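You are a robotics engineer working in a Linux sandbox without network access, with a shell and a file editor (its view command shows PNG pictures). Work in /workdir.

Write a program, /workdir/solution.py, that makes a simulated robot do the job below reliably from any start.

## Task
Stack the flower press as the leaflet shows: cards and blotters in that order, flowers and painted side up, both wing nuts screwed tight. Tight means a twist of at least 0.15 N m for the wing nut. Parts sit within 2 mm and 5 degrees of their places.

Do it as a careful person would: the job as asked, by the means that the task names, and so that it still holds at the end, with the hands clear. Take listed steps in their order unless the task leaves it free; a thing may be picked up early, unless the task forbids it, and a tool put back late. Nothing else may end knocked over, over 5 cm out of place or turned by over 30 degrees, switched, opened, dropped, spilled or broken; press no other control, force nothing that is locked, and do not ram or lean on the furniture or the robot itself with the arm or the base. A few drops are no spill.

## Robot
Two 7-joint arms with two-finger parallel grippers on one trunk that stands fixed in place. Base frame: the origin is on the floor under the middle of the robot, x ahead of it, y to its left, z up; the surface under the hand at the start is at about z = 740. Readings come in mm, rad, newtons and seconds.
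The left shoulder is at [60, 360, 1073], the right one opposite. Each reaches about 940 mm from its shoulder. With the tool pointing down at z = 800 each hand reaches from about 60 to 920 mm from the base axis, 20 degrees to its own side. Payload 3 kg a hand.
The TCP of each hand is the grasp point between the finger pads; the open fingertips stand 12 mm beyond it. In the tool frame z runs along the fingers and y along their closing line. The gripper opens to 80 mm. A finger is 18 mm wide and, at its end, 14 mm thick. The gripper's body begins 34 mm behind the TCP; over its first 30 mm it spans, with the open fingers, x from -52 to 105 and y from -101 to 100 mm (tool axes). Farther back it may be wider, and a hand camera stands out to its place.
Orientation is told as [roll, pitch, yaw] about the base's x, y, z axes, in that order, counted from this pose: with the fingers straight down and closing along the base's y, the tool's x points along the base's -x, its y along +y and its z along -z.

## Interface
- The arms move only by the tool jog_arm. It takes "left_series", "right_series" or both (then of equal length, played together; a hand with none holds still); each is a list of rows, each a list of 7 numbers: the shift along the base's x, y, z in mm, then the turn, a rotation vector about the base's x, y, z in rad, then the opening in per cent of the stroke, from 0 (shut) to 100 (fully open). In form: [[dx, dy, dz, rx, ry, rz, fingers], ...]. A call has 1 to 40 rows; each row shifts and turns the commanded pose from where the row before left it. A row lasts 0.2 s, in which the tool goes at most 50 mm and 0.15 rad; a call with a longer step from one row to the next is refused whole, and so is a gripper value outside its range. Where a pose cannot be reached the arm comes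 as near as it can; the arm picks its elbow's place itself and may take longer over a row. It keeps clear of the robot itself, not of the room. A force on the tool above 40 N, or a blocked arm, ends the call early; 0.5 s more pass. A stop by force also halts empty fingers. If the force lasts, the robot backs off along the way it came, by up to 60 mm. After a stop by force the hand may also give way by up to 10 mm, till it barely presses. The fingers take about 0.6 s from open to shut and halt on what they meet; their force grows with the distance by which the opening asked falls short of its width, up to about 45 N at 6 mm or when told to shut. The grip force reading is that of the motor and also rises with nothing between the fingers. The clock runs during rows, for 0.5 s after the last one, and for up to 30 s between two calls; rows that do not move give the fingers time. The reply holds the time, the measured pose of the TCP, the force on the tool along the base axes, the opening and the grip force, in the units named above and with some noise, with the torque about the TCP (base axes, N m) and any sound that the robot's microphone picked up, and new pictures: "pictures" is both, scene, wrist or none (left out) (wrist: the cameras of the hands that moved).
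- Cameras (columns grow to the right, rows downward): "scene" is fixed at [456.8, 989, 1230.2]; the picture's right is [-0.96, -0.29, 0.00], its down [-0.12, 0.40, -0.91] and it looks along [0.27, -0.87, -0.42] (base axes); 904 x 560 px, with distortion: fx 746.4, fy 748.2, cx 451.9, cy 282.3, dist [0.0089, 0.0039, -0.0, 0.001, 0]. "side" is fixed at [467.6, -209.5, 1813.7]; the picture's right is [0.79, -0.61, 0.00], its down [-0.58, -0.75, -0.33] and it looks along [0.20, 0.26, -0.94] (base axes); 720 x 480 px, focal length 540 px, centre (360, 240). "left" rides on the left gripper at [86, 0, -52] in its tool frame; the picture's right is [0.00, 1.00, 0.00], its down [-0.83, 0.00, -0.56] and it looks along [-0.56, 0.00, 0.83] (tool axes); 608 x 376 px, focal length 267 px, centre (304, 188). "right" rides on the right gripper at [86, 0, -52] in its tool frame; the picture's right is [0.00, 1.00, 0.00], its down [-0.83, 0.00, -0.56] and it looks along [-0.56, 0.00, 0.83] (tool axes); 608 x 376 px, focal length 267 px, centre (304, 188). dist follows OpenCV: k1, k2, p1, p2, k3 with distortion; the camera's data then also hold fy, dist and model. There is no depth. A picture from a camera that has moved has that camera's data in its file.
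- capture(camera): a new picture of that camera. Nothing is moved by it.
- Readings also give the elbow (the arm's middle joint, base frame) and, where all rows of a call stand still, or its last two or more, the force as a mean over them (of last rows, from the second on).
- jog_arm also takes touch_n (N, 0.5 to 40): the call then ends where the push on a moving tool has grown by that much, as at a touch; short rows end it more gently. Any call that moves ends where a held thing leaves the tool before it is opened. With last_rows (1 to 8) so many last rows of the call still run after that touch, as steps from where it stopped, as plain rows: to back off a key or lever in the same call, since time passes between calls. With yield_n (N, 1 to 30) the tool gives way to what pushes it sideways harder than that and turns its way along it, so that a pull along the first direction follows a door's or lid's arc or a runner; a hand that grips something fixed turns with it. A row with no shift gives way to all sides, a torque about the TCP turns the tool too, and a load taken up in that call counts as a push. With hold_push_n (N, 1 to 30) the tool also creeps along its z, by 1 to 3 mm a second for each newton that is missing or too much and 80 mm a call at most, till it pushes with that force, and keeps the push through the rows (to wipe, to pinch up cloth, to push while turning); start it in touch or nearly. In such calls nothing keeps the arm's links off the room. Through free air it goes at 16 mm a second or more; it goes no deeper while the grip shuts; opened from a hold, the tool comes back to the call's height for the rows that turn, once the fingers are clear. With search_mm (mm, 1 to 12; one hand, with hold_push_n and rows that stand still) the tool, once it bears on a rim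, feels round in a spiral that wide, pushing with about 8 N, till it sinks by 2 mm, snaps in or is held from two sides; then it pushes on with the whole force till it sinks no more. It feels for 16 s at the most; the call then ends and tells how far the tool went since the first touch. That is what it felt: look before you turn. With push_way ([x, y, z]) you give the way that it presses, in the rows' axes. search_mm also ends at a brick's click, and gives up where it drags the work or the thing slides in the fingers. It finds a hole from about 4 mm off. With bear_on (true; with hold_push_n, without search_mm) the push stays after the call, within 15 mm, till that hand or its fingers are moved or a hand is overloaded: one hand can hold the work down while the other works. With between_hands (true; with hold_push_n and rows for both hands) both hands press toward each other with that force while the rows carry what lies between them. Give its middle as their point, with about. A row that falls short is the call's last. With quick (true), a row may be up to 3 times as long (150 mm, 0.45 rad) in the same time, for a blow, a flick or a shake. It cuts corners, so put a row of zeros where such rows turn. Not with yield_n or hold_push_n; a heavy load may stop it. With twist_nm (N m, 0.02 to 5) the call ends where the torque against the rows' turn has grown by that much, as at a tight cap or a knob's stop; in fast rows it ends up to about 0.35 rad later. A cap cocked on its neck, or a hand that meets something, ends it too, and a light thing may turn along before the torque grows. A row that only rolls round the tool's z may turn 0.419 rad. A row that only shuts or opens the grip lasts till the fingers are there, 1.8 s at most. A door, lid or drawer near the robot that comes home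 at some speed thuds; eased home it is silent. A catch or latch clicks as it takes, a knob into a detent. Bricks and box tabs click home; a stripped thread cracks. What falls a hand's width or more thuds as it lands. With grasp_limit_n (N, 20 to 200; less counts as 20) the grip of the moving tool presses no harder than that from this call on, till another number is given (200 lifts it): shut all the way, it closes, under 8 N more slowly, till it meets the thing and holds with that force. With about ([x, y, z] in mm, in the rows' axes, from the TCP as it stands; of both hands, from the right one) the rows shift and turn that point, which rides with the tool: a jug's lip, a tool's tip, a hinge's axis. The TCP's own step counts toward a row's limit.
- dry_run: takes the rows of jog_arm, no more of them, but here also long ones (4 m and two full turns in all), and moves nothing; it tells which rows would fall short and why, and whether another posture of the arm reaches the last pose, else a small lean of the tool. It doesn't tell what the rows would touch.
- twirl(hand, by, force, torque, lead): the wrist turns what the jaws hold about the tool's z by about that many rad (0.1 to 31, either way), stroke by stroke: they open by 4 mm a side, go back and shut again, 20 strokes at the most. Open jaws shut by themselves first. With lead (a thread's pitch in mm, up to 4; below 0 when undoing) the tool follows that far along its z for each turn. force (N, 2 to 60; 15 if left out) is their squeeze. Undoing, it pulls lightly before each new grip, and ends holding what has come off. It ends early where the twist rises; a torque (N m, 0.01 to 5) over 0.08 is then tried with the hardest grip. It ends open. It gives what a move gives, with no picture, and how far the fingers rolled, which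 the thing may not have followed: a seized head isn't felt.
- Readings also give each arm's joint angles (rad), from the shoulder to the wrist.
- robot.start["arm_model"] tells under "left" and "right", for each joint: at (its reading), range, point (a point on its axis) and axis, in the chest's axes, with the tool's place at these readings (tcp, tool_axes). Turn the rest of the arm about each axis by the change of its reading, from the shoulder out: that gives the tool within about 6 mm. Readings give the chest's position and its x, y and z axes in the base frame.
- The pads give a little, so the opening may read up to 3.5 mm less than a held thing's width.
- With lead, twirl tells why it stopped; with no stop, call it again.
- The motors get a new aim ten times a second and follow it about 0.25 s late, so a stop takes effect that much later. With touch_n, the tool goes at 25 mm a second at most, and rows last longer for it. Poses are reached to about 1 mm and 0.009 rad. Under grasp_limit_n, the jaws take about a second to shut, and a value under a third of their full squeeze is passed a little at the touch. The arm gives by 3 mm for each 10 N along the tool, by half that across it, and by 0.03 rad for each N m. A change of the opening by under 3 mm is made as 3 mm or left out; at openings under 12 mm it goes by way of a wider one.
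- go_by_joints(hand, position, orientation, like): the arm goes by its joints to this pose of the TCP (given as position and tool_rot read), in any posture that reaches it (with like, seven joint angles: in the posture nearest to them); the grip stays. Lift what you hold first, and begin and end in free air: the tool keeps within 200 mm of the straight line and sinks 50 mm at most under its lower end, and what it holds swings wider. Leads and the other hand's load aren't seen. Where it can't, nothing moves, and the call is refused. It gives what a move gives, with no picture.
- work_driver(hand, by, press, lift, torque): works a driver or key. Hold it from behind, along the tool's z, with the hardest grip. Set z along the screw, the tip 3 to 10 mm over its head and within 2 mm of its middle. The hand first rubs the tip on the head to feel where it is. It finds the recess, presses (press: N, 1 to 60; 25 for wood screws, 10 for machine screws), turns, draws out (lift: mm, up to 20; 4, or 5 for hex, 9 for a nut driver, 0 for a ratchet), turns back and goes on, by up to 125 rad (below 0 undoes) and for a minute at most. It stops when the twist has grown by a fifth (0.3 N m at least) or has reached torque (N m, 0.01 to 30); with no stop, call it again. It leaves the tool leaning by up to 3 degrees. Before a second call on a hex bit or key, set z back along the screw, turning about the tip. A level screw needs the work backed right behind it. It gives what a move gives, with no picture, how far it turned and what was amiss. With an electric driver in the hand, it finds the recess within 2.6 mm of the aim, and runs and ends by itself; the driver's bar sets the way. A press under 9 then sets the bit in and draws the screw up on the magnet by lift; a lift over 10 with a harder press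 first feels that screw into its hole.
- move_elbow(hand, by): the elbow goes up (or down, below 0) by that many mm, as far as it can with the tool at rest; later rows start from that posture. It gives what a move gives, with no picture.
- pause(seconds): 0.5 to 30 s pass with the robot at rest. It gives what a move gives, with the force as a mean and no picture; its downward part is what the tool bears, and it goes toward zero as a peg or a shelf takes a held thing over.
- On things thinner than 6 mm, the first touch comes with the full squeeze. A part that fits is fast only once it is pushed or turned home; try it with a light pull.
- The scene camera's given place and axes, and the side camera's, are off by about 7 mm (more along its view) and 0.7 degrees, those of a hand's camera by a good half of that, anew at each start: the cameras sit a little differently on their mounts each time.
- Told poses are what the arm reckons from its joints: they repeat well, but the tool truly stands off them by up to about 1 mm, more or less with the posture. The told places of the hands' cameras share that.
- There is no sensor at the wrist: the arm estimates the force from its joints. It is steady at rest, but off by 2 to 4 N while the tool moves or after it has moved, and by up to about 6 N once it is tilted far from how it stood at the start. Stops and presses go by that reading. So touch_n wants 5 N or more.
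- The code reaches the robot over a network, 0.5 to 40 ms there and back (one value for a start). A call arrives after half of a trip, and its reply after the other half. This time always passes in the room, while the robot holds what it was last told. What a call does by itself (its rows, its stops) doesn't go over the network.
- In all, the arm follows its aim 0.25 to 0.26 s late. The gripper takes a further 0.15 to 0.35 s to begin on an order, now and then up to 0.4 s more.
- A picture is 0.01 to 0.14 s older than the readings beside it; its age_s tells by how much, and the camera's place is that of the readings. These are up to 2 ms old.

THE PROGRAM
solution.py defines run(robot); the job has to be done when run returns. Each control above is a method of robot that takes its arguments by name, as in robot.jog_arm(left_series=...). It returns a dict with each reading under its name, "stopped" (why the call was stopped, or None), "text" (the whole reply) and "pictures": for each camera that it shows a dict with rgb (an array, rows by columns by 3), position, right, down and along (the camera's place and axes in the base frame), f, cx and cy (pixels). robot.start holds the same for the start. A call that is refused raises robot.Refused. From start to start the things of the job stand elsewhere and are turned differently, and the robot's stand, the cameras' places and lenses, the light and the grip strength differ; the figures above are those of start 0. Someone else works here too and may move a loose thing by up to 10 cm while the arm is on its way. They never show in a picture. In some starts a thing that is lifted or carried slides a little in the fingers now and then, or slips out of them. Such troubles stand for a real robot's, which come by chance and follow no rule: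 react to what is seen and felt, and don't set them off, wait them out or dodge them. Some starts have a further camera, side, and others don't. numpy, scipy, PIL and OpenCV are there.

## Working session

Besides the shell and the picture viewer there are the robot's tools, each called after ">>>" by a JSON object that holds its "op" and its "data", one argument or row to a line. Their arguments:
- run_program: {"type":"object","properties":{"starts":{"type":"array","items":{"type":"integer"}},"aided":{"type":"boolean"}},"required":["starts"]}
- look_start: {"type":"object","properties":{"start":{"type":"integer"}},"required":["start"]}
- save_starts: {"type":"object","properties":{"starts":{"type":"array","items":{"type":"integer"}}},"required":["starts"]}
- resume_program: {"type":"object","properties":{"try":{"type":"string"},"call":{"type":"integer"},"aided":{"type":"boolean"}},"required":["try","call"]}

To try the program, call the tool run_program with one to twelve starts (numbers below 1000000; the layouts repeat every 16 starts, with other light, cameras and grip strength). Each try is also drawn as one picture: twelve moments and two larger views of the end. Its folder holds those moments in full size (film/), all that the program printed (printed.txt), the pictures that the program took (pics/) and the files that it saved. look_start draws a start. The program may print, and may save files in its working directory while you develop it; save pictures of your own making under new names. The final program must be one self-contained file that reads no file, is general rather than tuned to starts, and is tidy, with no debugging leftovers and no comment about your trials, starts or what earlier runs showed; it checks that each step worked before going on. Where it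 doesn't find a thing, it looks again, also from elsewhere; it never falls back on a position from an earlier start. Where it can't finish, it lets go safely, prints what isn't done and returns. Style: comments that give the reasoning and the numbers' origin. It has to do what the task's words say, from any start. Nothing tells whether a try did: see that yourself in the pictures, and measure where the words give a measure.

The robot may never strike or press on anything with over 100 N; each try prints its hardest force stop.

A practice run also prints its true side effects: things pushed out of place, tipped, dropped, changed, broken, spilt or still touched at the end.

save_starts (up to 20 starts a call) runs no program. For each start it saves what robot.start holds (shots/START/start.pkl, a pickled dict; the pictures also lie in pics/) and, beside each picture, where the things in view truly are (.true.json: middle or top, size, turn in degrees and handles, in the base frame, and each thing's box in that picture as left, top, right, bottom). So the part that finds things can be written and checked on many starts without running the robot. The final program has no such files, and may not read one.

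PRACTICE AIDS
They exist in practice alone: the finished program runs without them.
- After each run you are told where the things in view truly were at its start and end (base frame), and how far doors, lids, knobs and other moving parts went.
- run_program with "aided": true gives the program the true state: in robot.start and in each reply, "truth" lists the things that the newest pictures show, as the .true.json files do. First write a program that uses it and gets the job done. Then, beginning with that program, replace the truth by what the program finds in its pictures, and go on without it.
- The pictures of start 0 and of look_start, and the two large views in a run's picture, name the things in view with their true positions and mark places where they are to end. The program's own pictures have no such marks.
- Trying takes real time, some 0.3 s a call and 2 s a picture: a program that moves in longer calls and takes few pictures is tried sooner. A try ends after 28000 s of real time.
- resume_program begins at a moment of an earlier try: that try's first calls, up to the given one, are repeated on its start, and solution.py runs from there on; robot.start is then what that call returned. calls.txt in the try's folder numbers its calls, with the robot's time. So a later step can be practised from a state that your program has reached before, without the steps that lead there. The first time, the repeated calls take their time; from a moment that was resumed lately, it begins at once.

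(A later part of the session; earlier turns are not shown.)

View /workdir/pics/m1.png

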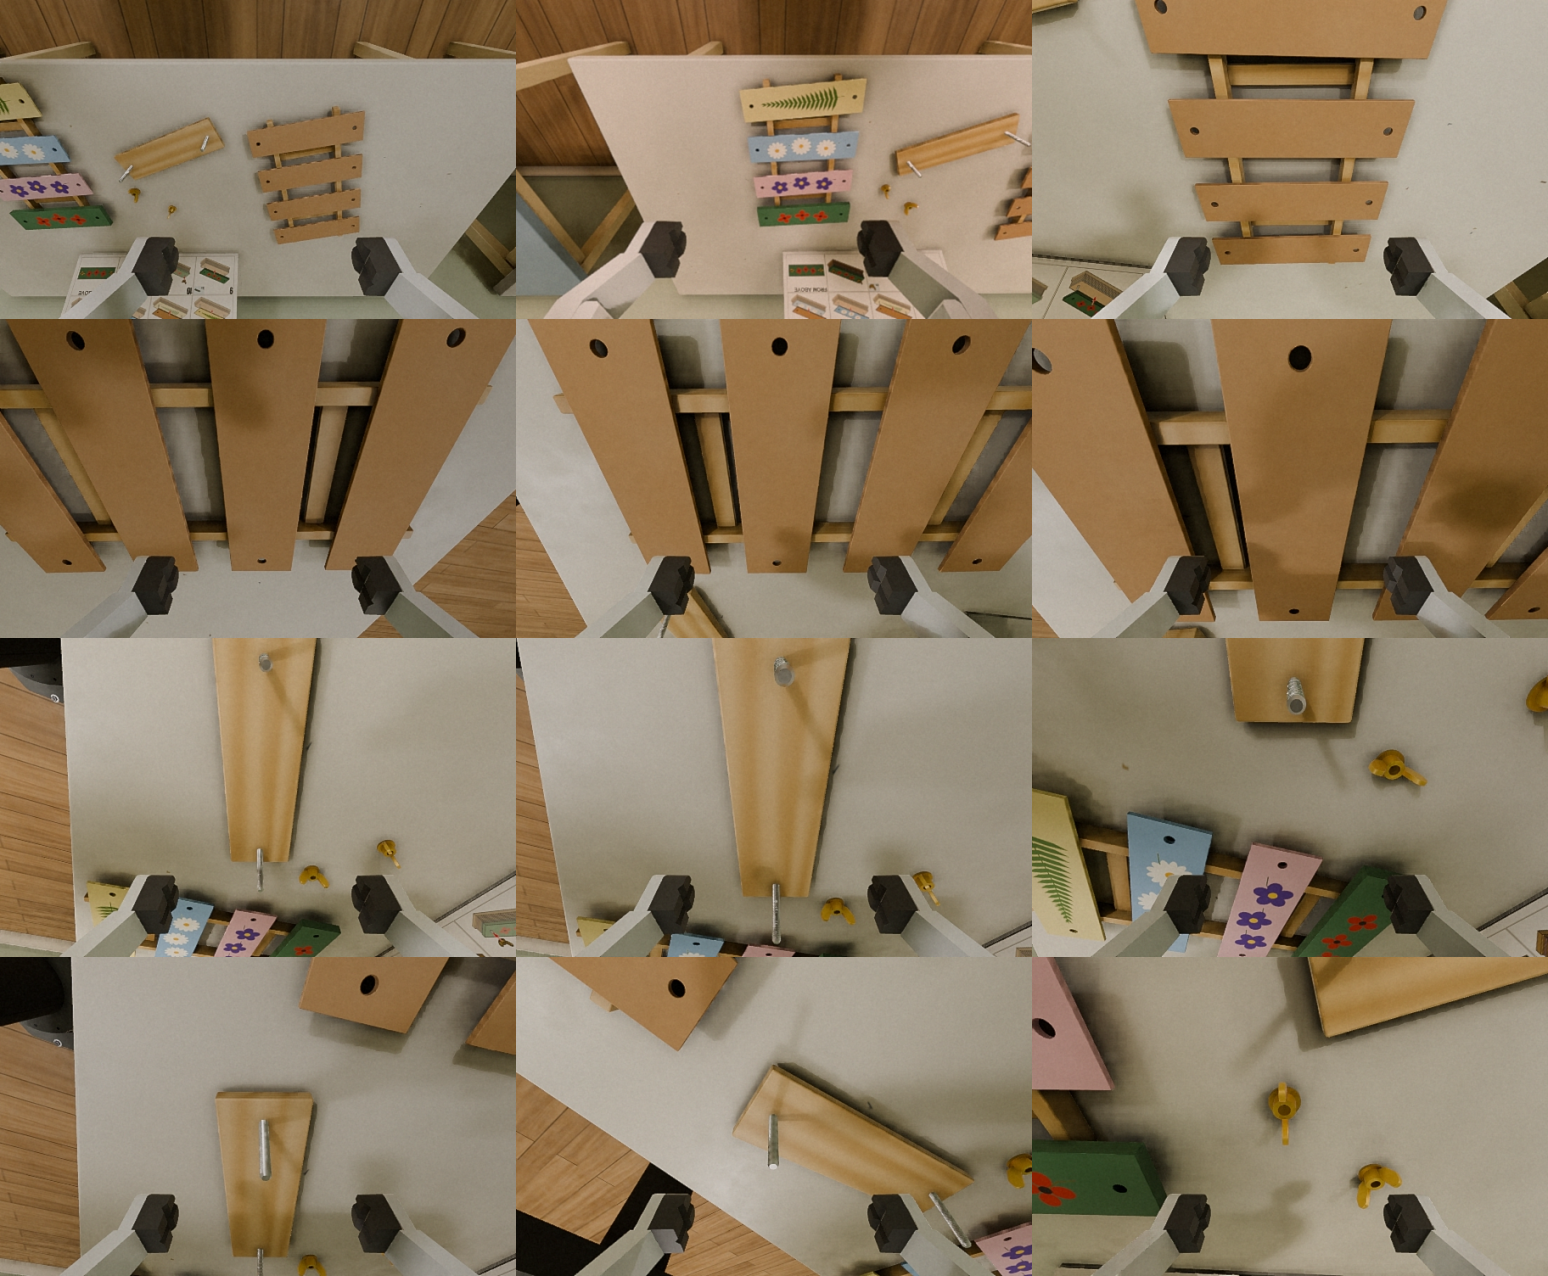

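View /workdir/pics/m2.png

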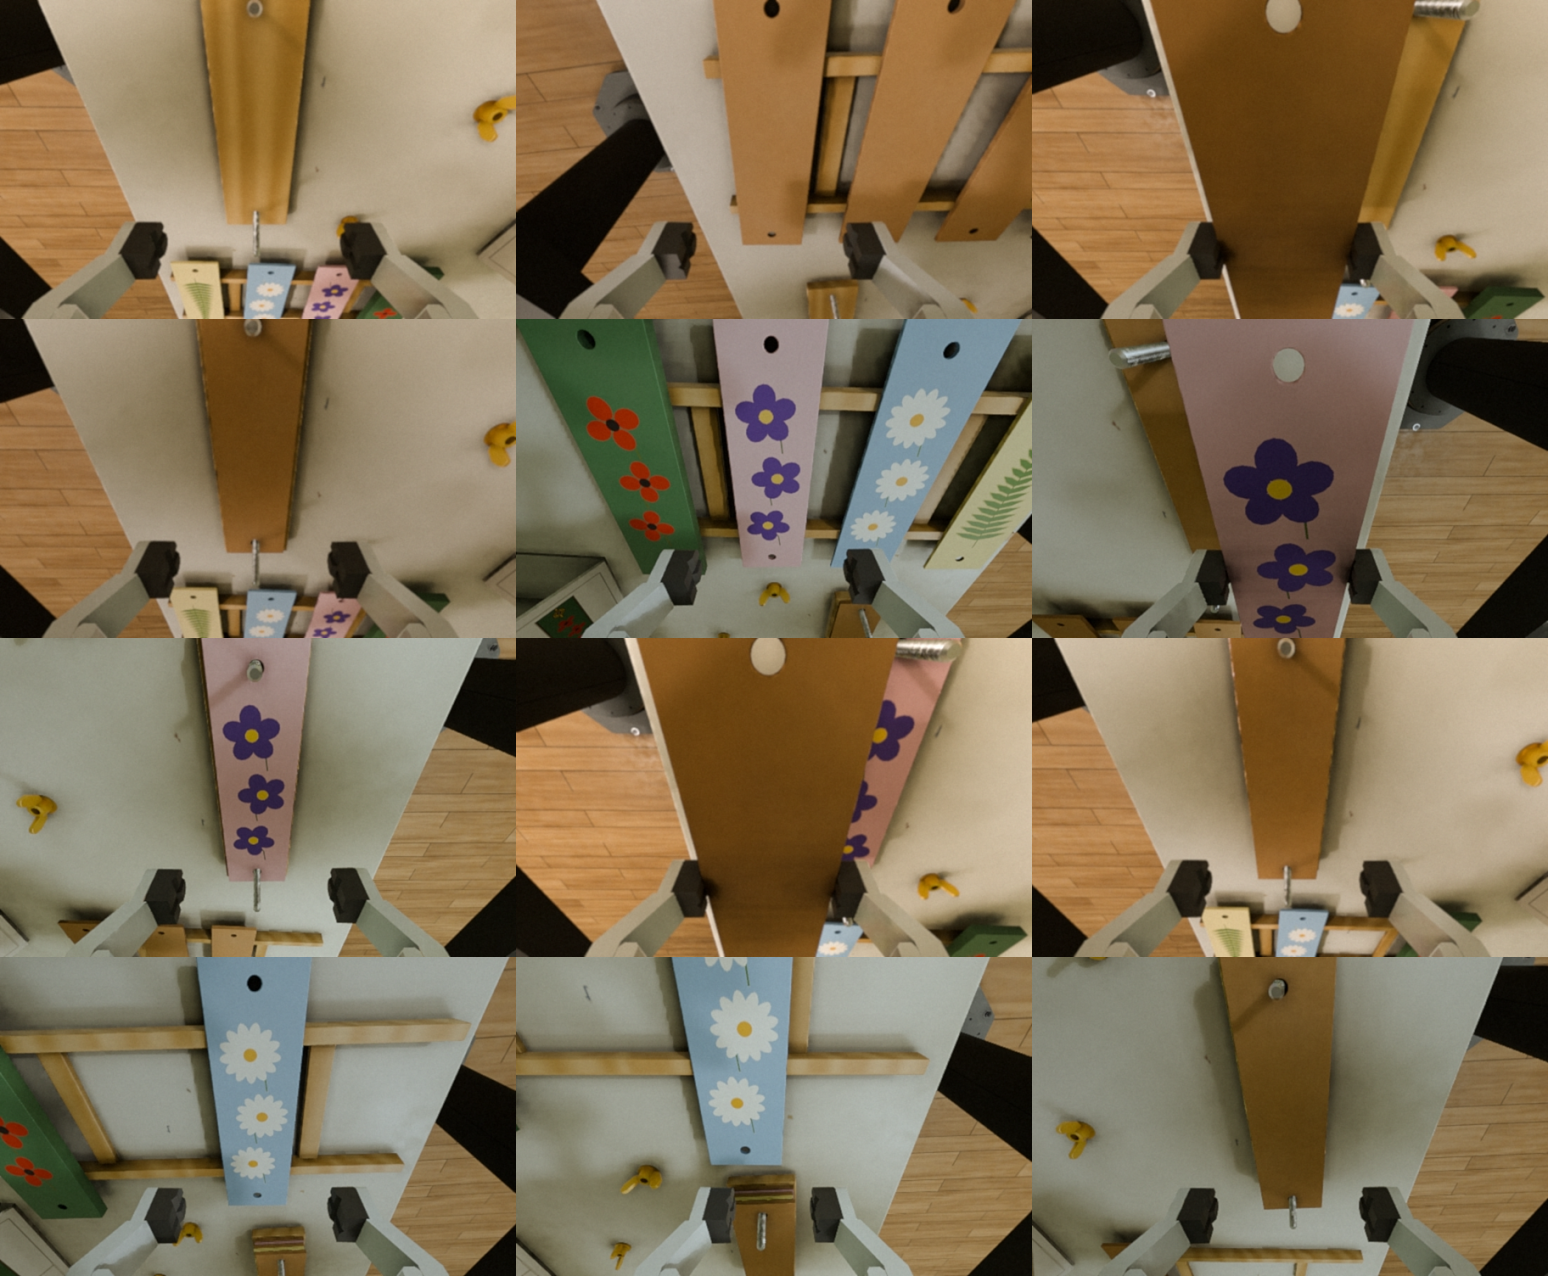

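```bash
cd /workdir; cat dev/e3.py dev/e4.py; cat runs/013_start1/printed.txt | cut -c1-220 | tail -15; python3 - <<'E'
import json,glob,numpy as np
for n in range(16):
    T={}
    for f in glob.glob(f'shots/{n}/pics/*.true.json'):
        for t in json.load(open(f))['things']: T[(t['name'],tuple(t['centre']))]=t
    g=lambda s:sorted([t for t in T.values() if s in t['name']],key=lambda t:t['centre'][0])
    f=lambda t:'(%d,%d,%d°)'%(t['centre'][0],t['centre'][1],t['yaw'])
    b=g('base')[0]; c=np.array(b['centre'][:2])
    print(n,'base',f(b),'dR %d dL %d'%(np.linalg.norm(c-[60,-360]),np.linalg.norm(c-[60,360])),'card',f(g('card')[-1]),'top',f(g('top board')[0]),'nuts',*[f(t) for t in g('nut')],'leaf',*[f(t)+str(t['size']) for t in g('leaf')])
E
```

```text
def run(robot):
    b=Bot(robot); b.grip={'left':85.,'right':85.}
    h='left'; n=np.array([734,-1.]); y=np.radians(-102); B=np.array([559.5,60.])
    b.move('right',[540,-250,900],Rz(np.pi/2))
    b.move(h,[*n,830],Rz(y),grip=50); b.move(h,[*n,775],step=20,tail=1); b.snap(h,'nut')
    b.move(h,[*n,757],step=8,tail=1); b.snap(h,'nut')
    b.move(h,b.cmd[h][0],grip=0,grasp_limit_n=30,tail=2); b.show(h,'nut held'); b.snap(h,'held')
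    b.move(h,[*n,830],step=15,tail=1); b.show(h,'lifted'); r=b.snap(h,'held'); print(things(r,'wing nut'))
    b.move(h,[*B,830],Rz(-np.pi/2),tail=2); b.show(h,'above');r=b.snap(h,'held'); print(things(r,'wing nut'))
    b.move(h,[*B,818],step=6,tail=2); b.show(h,'above');r=b.snap(h,'held'); print(things(r,'wing nut'))
    b.move(h,[*B,803],step=1,touch_n=5); b.show(h,'touch');r=b.snap(h,'held'); print(things(r,'wing nut'))
    b.snap('scene')
    b.save()
def run(robot):
    import time
    b=Bot(robot); b.grip={'left':60.,'right':100.}; h='left'
    b.move(h,b.cmd[h][0],grip=0,grasp_limit_n=200,tail=1); rep(b,h,'shut')
    roll(b,h,-0.9,step=.1,hold_push_n=15); rep(b,h,'A')
    for k in range(10):
        roll(b,h,-0.12,step=.04,hold_push_n=20); rep(b,h,'A')
        base=things(b.last,'press base')[0]
        if abs(base['yaw']-88)>4: break
    b.move(h,b.cmd[h][0],grip=60,tail=1); rep(b,h,'open')
    y=np.radians(base['yaw']); u=np.array([np.cos(y),np.sin(y),0]); p=np.array(base['centre'])-75*u; p[2]=779
    R=Rz(y)@Rot.from_rotvec([0,-0.45,0]).as_matrix(); up=R@[0,0,1.]; print(up)
    b.move('right',p+60*up,R); b.show('right'); b.move('right',p,step=10); b.move('right',p,grip=0,grasp_limit_n=200,tail=1); b.show('right')
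    b.move(h,b.cmd[h][0],grip=0,tail=1); rep(b,h,'shut')
    for k in range(14):
        roll(b,h,-0.1,step=.035); rep(b,h,'B'); print('      right',b.last['right_contact_force'],b.last['right_wrist_torque'])
        if b.last['stopped']: break
    b.snap('scene')
      right [-8.3, 1.5, 0.2] [0.36, -0.09, -0.86]
B t=323 563.9,65.1,798.4 -2.773 F 10.2,6.2,6.1 Tz 1.07 w 23.8 g 34.1 |  base 553,-22,768 y85 t0  nut 560,60,797 y-95 t0 
      right [-5.6, -1.8, -2.1] [0.43, -0.07, -0.18]
B t=324 564.2,65.3,798.2 -2.871 F 10.0,6.8,6.5 Tz 0.75 w 23.8 g 34.5 |  base 552,-22,768 y86 t0  nut 559,60,797 y-95 t0 
      right [-6.1, -2.7, -1.4] [0.43, -0.07, -0.08]
B t=325 564.8,65.0,798.2 -2.978 F 9.5,5.9,6.6 Tz 0.52 w 24.1 g 34.0 |  base 552,-22,768 y86 t0  nut 558,60,797 y-95 t0 
      right [-6.3, -3.1, -0.9] [0.44, -0.06, -0.01]
B t=326 564.7,64.3,798.3 -3.081 F 8.7,6.3,6.2 Tz 0.42 w 24.1 g 34.1 |  base 551,-22,768 y87 t0  nut 556,59,797 y-94 t0 
      right [-6.6, -3.3, -1.3] [0.43, -0.09, 0.23]
B t=327 564.7,63.5,798.1 3.101 F 8.1,2.0,5.5 Tz 0.38 w 23.8 g 33.8 |  base 550,-22,768 y87 t0  nut 554,60,797 y-94 t0 
      right [-6.4, -3.5, -0.5] [0.42, -0.06, 0.53]
B t=328 563.2,61.1,797.9 2.986 F 11.2,-2.1,3.5 Tz 0.07 w 13.7 g 33.9 |  base 548,-19,769 y88 t0  nut 551,63,797 y-92 t0 
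      right [-5.8, -1.3, 1.0] [0.44, 0.02, 0.88]
B t=330 562.6,62.4,796.2 2.883 F 1.0,-0.6,-2.1 Tz 0.03 w 0.0 g 23.6 | the held thing left the tool; the commanded pose i base 545,-18,768 y90 t0  nut 545,64,797 y-90 t0 
      right [1.8, -1.7, -2.1] [0.33, 0.23, 0.03]
0 base (632,134,-67°) dR 755 dL 615 card (847,435,-76°) top (799,-134,-86°) nuts (737,39,9°) (788,105,-30°) leaf
1 base (572,36,58°) dR 647 dL 605 card (768,252,-94°) top (745,-288,-93°) nuts (659,-126,10°) (734,-1,-102°) leaf
2 base (707,98,11°) dR 792 dL 698 card (773,404,-82°) top (773,-154,-102°) nuts (539,154,93°) (662,237,176°) leaf (965,73,-83°)[420.0, 193.0, 265.0]
3 base (686,160,11°) dR 813 dL 657 card (801,433,-77°) top (811,-190,-85°) nuts (530,159,-83°) (692,39,98°) leaf
4 base (703,131,-69°) dR 809 dL 682 card (886,381,-100°) top (896,-207,-101°) nuts (573,117,-22°) (662,-11,54°) leaf
5 base (627,141,84°) dR 756 dL 607 card (796,483,-91°) top (868,-123,-100°) nuts (718,176,120°) (840,58,-98°) leaf
6 base (556,189,-78°) dR 739 dL 524 card (784,465,-78°) top (852,-111,-92°) nuts (693,159,-120°) (702,295,-141°) leaf
7 base (608,223,6°) dR 800 dL 564 card (762,430,-87°) top (766,-107,-85°) nuts (728,72,-61°) (763,183,42°) leaf (959,254,-98°)[420.0, 193.0, 265.0]
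8 base (605,64,-104°) dR 690 dL 620 card (813,431,-73°) top (761,-178,-81°) nuts (614,221,-68°) (821,149,150°) leaf
9 base (644,153,20°) dR 777 dL 619 card (786,352,-93°) top (785,-149,-87°) nuts (654,-18,-128°) (791,120,180°) leaf
10 base (718,78,150°) dR 790 dL 715 card (835,296,-88°) top (808,-214,-76°) nuts (547,-54,97°) (627,-91,-64°) leaf
11 base (674,-75,-171°) dR 676 dL 752 card (751,305,-94°) top (755,-267,-92°) nuts (614,48,-51°) (672,75,-146°) leaf
12 base (637,174,-178°) dR 786 dL 606 card (780,612,-81°) top (775,20,-84°) nuts (652,345,-54°) (893,97,-33°) leaf
13 base (547,71,-128°) dR 650 dL 566 card (762,270,-99°) top (881,-237,-98°) nuts (693,13,-117°) (729,-68,101°) leaf (960,137,-90°)[420.0, 193.0, 265.0]
14 base (562,165,-179°) dR 726 dL 538 card (765,315,-90°) top (757,-247,-104°) nuts (548,-16,-92°) (778,97,-70°) leaf (942,54,-91°)[420.0, 193.0, 265.0]
15 base (749,-27,-2°) dR 765 dL 790 card (765,251,-89°) top (807,-246,-81°) nuts (581,22,34°) (836,126,58°) leaf
```

```bash
cd /workdir; python3 - <<'E'
import json,glob,numpy as np
LEAF={}
for d in glob.glob('shots/*/'):
    n=int(d.split('/')[1])%16
    for f in glob.glob(d+'pics/*.true.json'):
        for t in json.load(open(f))['things']:
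            if 'leaf' in t['name']: LEAF[n]=(t['centre'][0],t['centre'][1],t['yaw'])
print(LEAF)
E
python3 - <<'E'
import pickle,cv2,numpy as np
# orthophotos (z=740) from the side camera where it exists, else the scene camera
tiles=[]
for n in (4,5,6,12,13,15):
    s=pickle.load(open(f'/workdir/shots/{n}/start.pkl','rb'))
    for c in ('side','scene'):
        if c in s['pictures']:
            p=s['pictures'][c]; break
    X,Y=np.meshgrid(np.arange(1200,400,-1.6),np.arange(750,-450,-1.6),indexing='ij')
    P=np.dstack([X,Y,np.full_like(X,745)])-p['position']
    z=P@p['along']; u=P@p['right']/z*p['f']+p['cx']; v=P@p['down']/z*p['f']+p['cy']
    im=cv2.remap(p['rgb'],u.astype('f4'),v.astype('f4'),cv2.INTER_LINEAR)
    for x in range(400,1201,100): cv2.line(im,(0,int((1200-x)/1.6)),(12,int((1200-x)/1.6)),(255,0,0),1); cv2.putText(im,str(x),(14,int((1200-x)/1.6)+4),0,.4,(255,0,0))
    cv2.putText(im,f'{n} {c}',(300,20),0,.7,(255,255,0),2); tiles.append(im)
m=np.vstack([np.hstack(tiles[i:i+2]) for i in (0,2,4)]); cv2.imwrite('/workdir/pics/m1.png',m[...,::-1])
E
```

```text
{1: (946.0, 13.0, -97.0), 5: (1011.0, 230.0, -94.0), 10: (1028.0, 94.0, -83.0), 2: (965.0, 73.0, -83.0), 13: (960.0, 136.0, -90.0), 14: (942.0, 54.0, -91.0), 7: (959.0, 254.0, -98.0)}
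```

View /workdir/pics/m1.png

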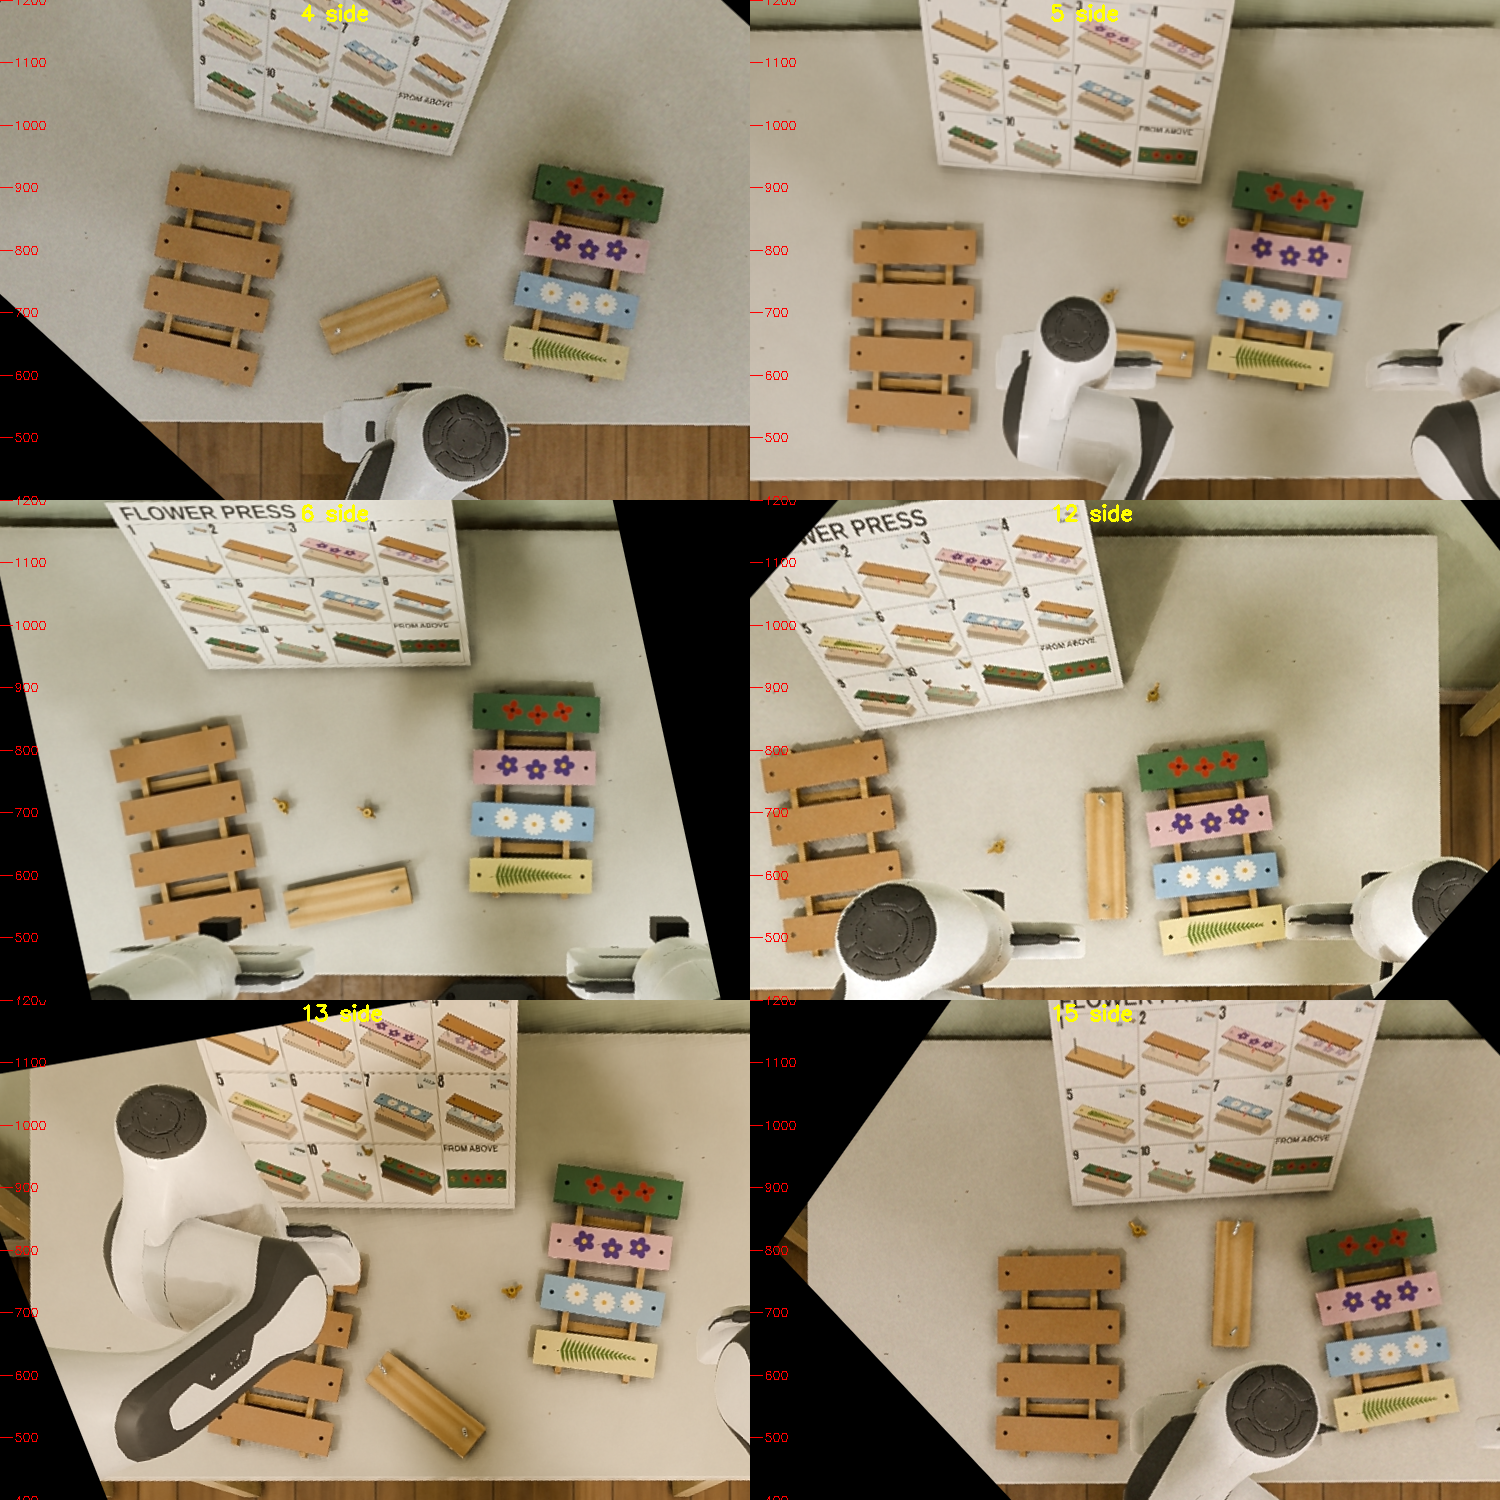

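```bash
cd /workdir; python3 - <<'E'
import pickle,cv2,numpy as np,glob,json
LEAF={1: (946.0, 13.0, -97.0), 5: (1011.0, 230.0, -94.0), 10: (1028.0, 94.0, -83.0), 2: (965.0, 73.0, -83.0), 13: (960.0, 136.0, -90.0), 14: (942.0, 54.0, -91.0), 7: (959.0, 254.0, -98.0)}
keys=set(); tiles=[]
for d in sorted(glob.glob('shots/*/')):
    n=int(d.split('/')[1]); s=pickle.load(open(d+'start.pkl','rb'))
    for h in('left','right'): keys.add((tuple(sorted(s['pictures'][h])),round(s['pictures'][h]['f'],1),s['pictures'][h]['rgb'].shape))
    if n%16 in LEAF and 'side' in s['pictures']:
        x,y,yaw=LEAF[n%16]; a=np.radians(yaw+90); u=np.array([np.cos(a),np.sin(a),0]); v=np.array([-u[1],u[0],0])
        Z,L=np.meshgrid(np.arange(270,-10,-1.),np.arange(230,-230,-1.),indexing='ij')
        P=np.array([x,y,740])+u*(-96+.675*Z)[...,None]+v*L[...,None]+Z[...,None]*[0,0,1]
        p=s['pictures']['side']; P=P-p['position']; z=P@p['along']
        im=cv2.remap(p['rgb'],(P@p['right']/z*p['f']+p['cx']-.5).astype('f4'),(P@p['down']/z*p['f']+p['cy']-.5).astype('f4'),cv2.INTER_LINEAR)
        l=np.log(im+4.); g=((l[...,0]-l[...,1]<-.08)&(l[...,1]-l[...,2]>.15)).astype('u1'); g[:190]=0; g=cv2.morphologyEx(g,cv2.MORPH_CLOSE,np.ones((9,9)))
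        k,_,st,c=cv2.connectedComponentsWithStats(g)
        print(n,[(int(230-c[i,0]),int(270-c[i,1]),int(st[i,4])) for i in range(1,k) if st[i,4]>100]); tiles.append(im)
print(keys)
log=pickle.load(open('runs/008_start0/log.pkl','rb'))+pickle.load(open('runs/008_start6/log.pkl','rb'))+pickle.load(open('runs/008_start8/log.pkl','rb'))
cr=[]
for t,h,r,d in log:
    if t in('nut','base'):
        im=r['pictures'][h]['rgb']; l=np.log(im+4.); g=((l[...,1]-l[...,2]>1.3)&(l[...,1]>3.8)).astype('u1')
        k,_,st,c=cv2.connectedComponentsWithStats(g)
        for i in range(1,k):
            if 450<st[i,4]<2500 and 45<c[i,0]<560 and 45<c[i,1]<330: cr.append(cv2.resize(im[int(c[i,1])-45:int(c[i,1])+45,int(c[i,0])-45:int(c[i,0])+45],(230,230),interpolation=cv2.INTER_CUBIC))
cr=(cr+cr)[:18]
m=np.vstack([np.hstack(tiles[:3])]+[np.hstack(cr[i:i+6]) for i in(0,6,12)]); cv2.imwrite('pics/m1.png',m[...,::-1])
E
```

```text
1 [(-45, 40, 704), (181, 46, 194), (133, 33, 225), (-147, 33, 1352)]
10 [(-30, 44, 260), (170, 43, 232), (-71, 34, 356), (127, 32, 239), (-155, 31, 1233)]
13 [(174, 55, 149), (-25, 53, 219), (-70, 40, 232), (-150, 40, 1092), (125, 41, 136)]
14 [(-52, 41, 595), (173, 47, 188), (-157, 35, 1295), (128, 35, 241)]
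17 [(-25, 43, 252), (177, 43, 174), (-71, 30, 265), (-150, 31, 1205), (126, 29, 154)]
18 [(-54, 48, 690), (170, 51, 221), (-155, 42, 1225), (125, 40, 233)]
2 [(-35, 26, 241), (171, 25, 155), (-83, 13, 234), (-165, 14, 1079), (119, 12, 141)]
2005 [(178, 44, 122), (-21, 43, 142), (-128, 28, 526), (-184, 27, 350), (126, 29, 114), (-77, 26, 123)]
21 [(181, 34, 221), (-48, 25, 683), (135, 21, 240), (-151, 18, 1361)]
23 [(179, 47, 133), (-22, 44, 203), (-115, 31, 310), (-146, 33, 110), (-181, 31, 171), (128, 32, 126), (-69, 29, 153)]
26 [(180, 43, 172), (-23, 41, 262), (-151, 28, 984), (129, 29, 142), (-69, 26, 179)]
29 [(177, 56, 116), (-19, 55, 136), (-118, 40, 239), (-149, 41, 132), (-182, 40, 193)]
30 [(-24, 53, 225), (176, 52, 124), (-145, 41, 825), (125, 38, 112), (-73, 39, 204)]
5 [(179, 55, 133), (-22, 54, 217), (-115, 41, 331), (-183, 42, 248), (128, 41, 122), (-68, 40, 163)]
7 [(-16, 54, 236), (186, 54, 161), (-59, 41, 152), (-109, 41, 339), (-178, 42, 269), (134, 40, 133)]
777777 [(-24, 51, 233), (179, 52, 147), (-70, 38, 237), (-150, 38, 1106), (127, 37, 147)]
{(('age_s', 'along', 'cx', 'cy', 'down', 'f', 'position', 'rgb', 'right'), 266.6, (376, 608, 3))}
```

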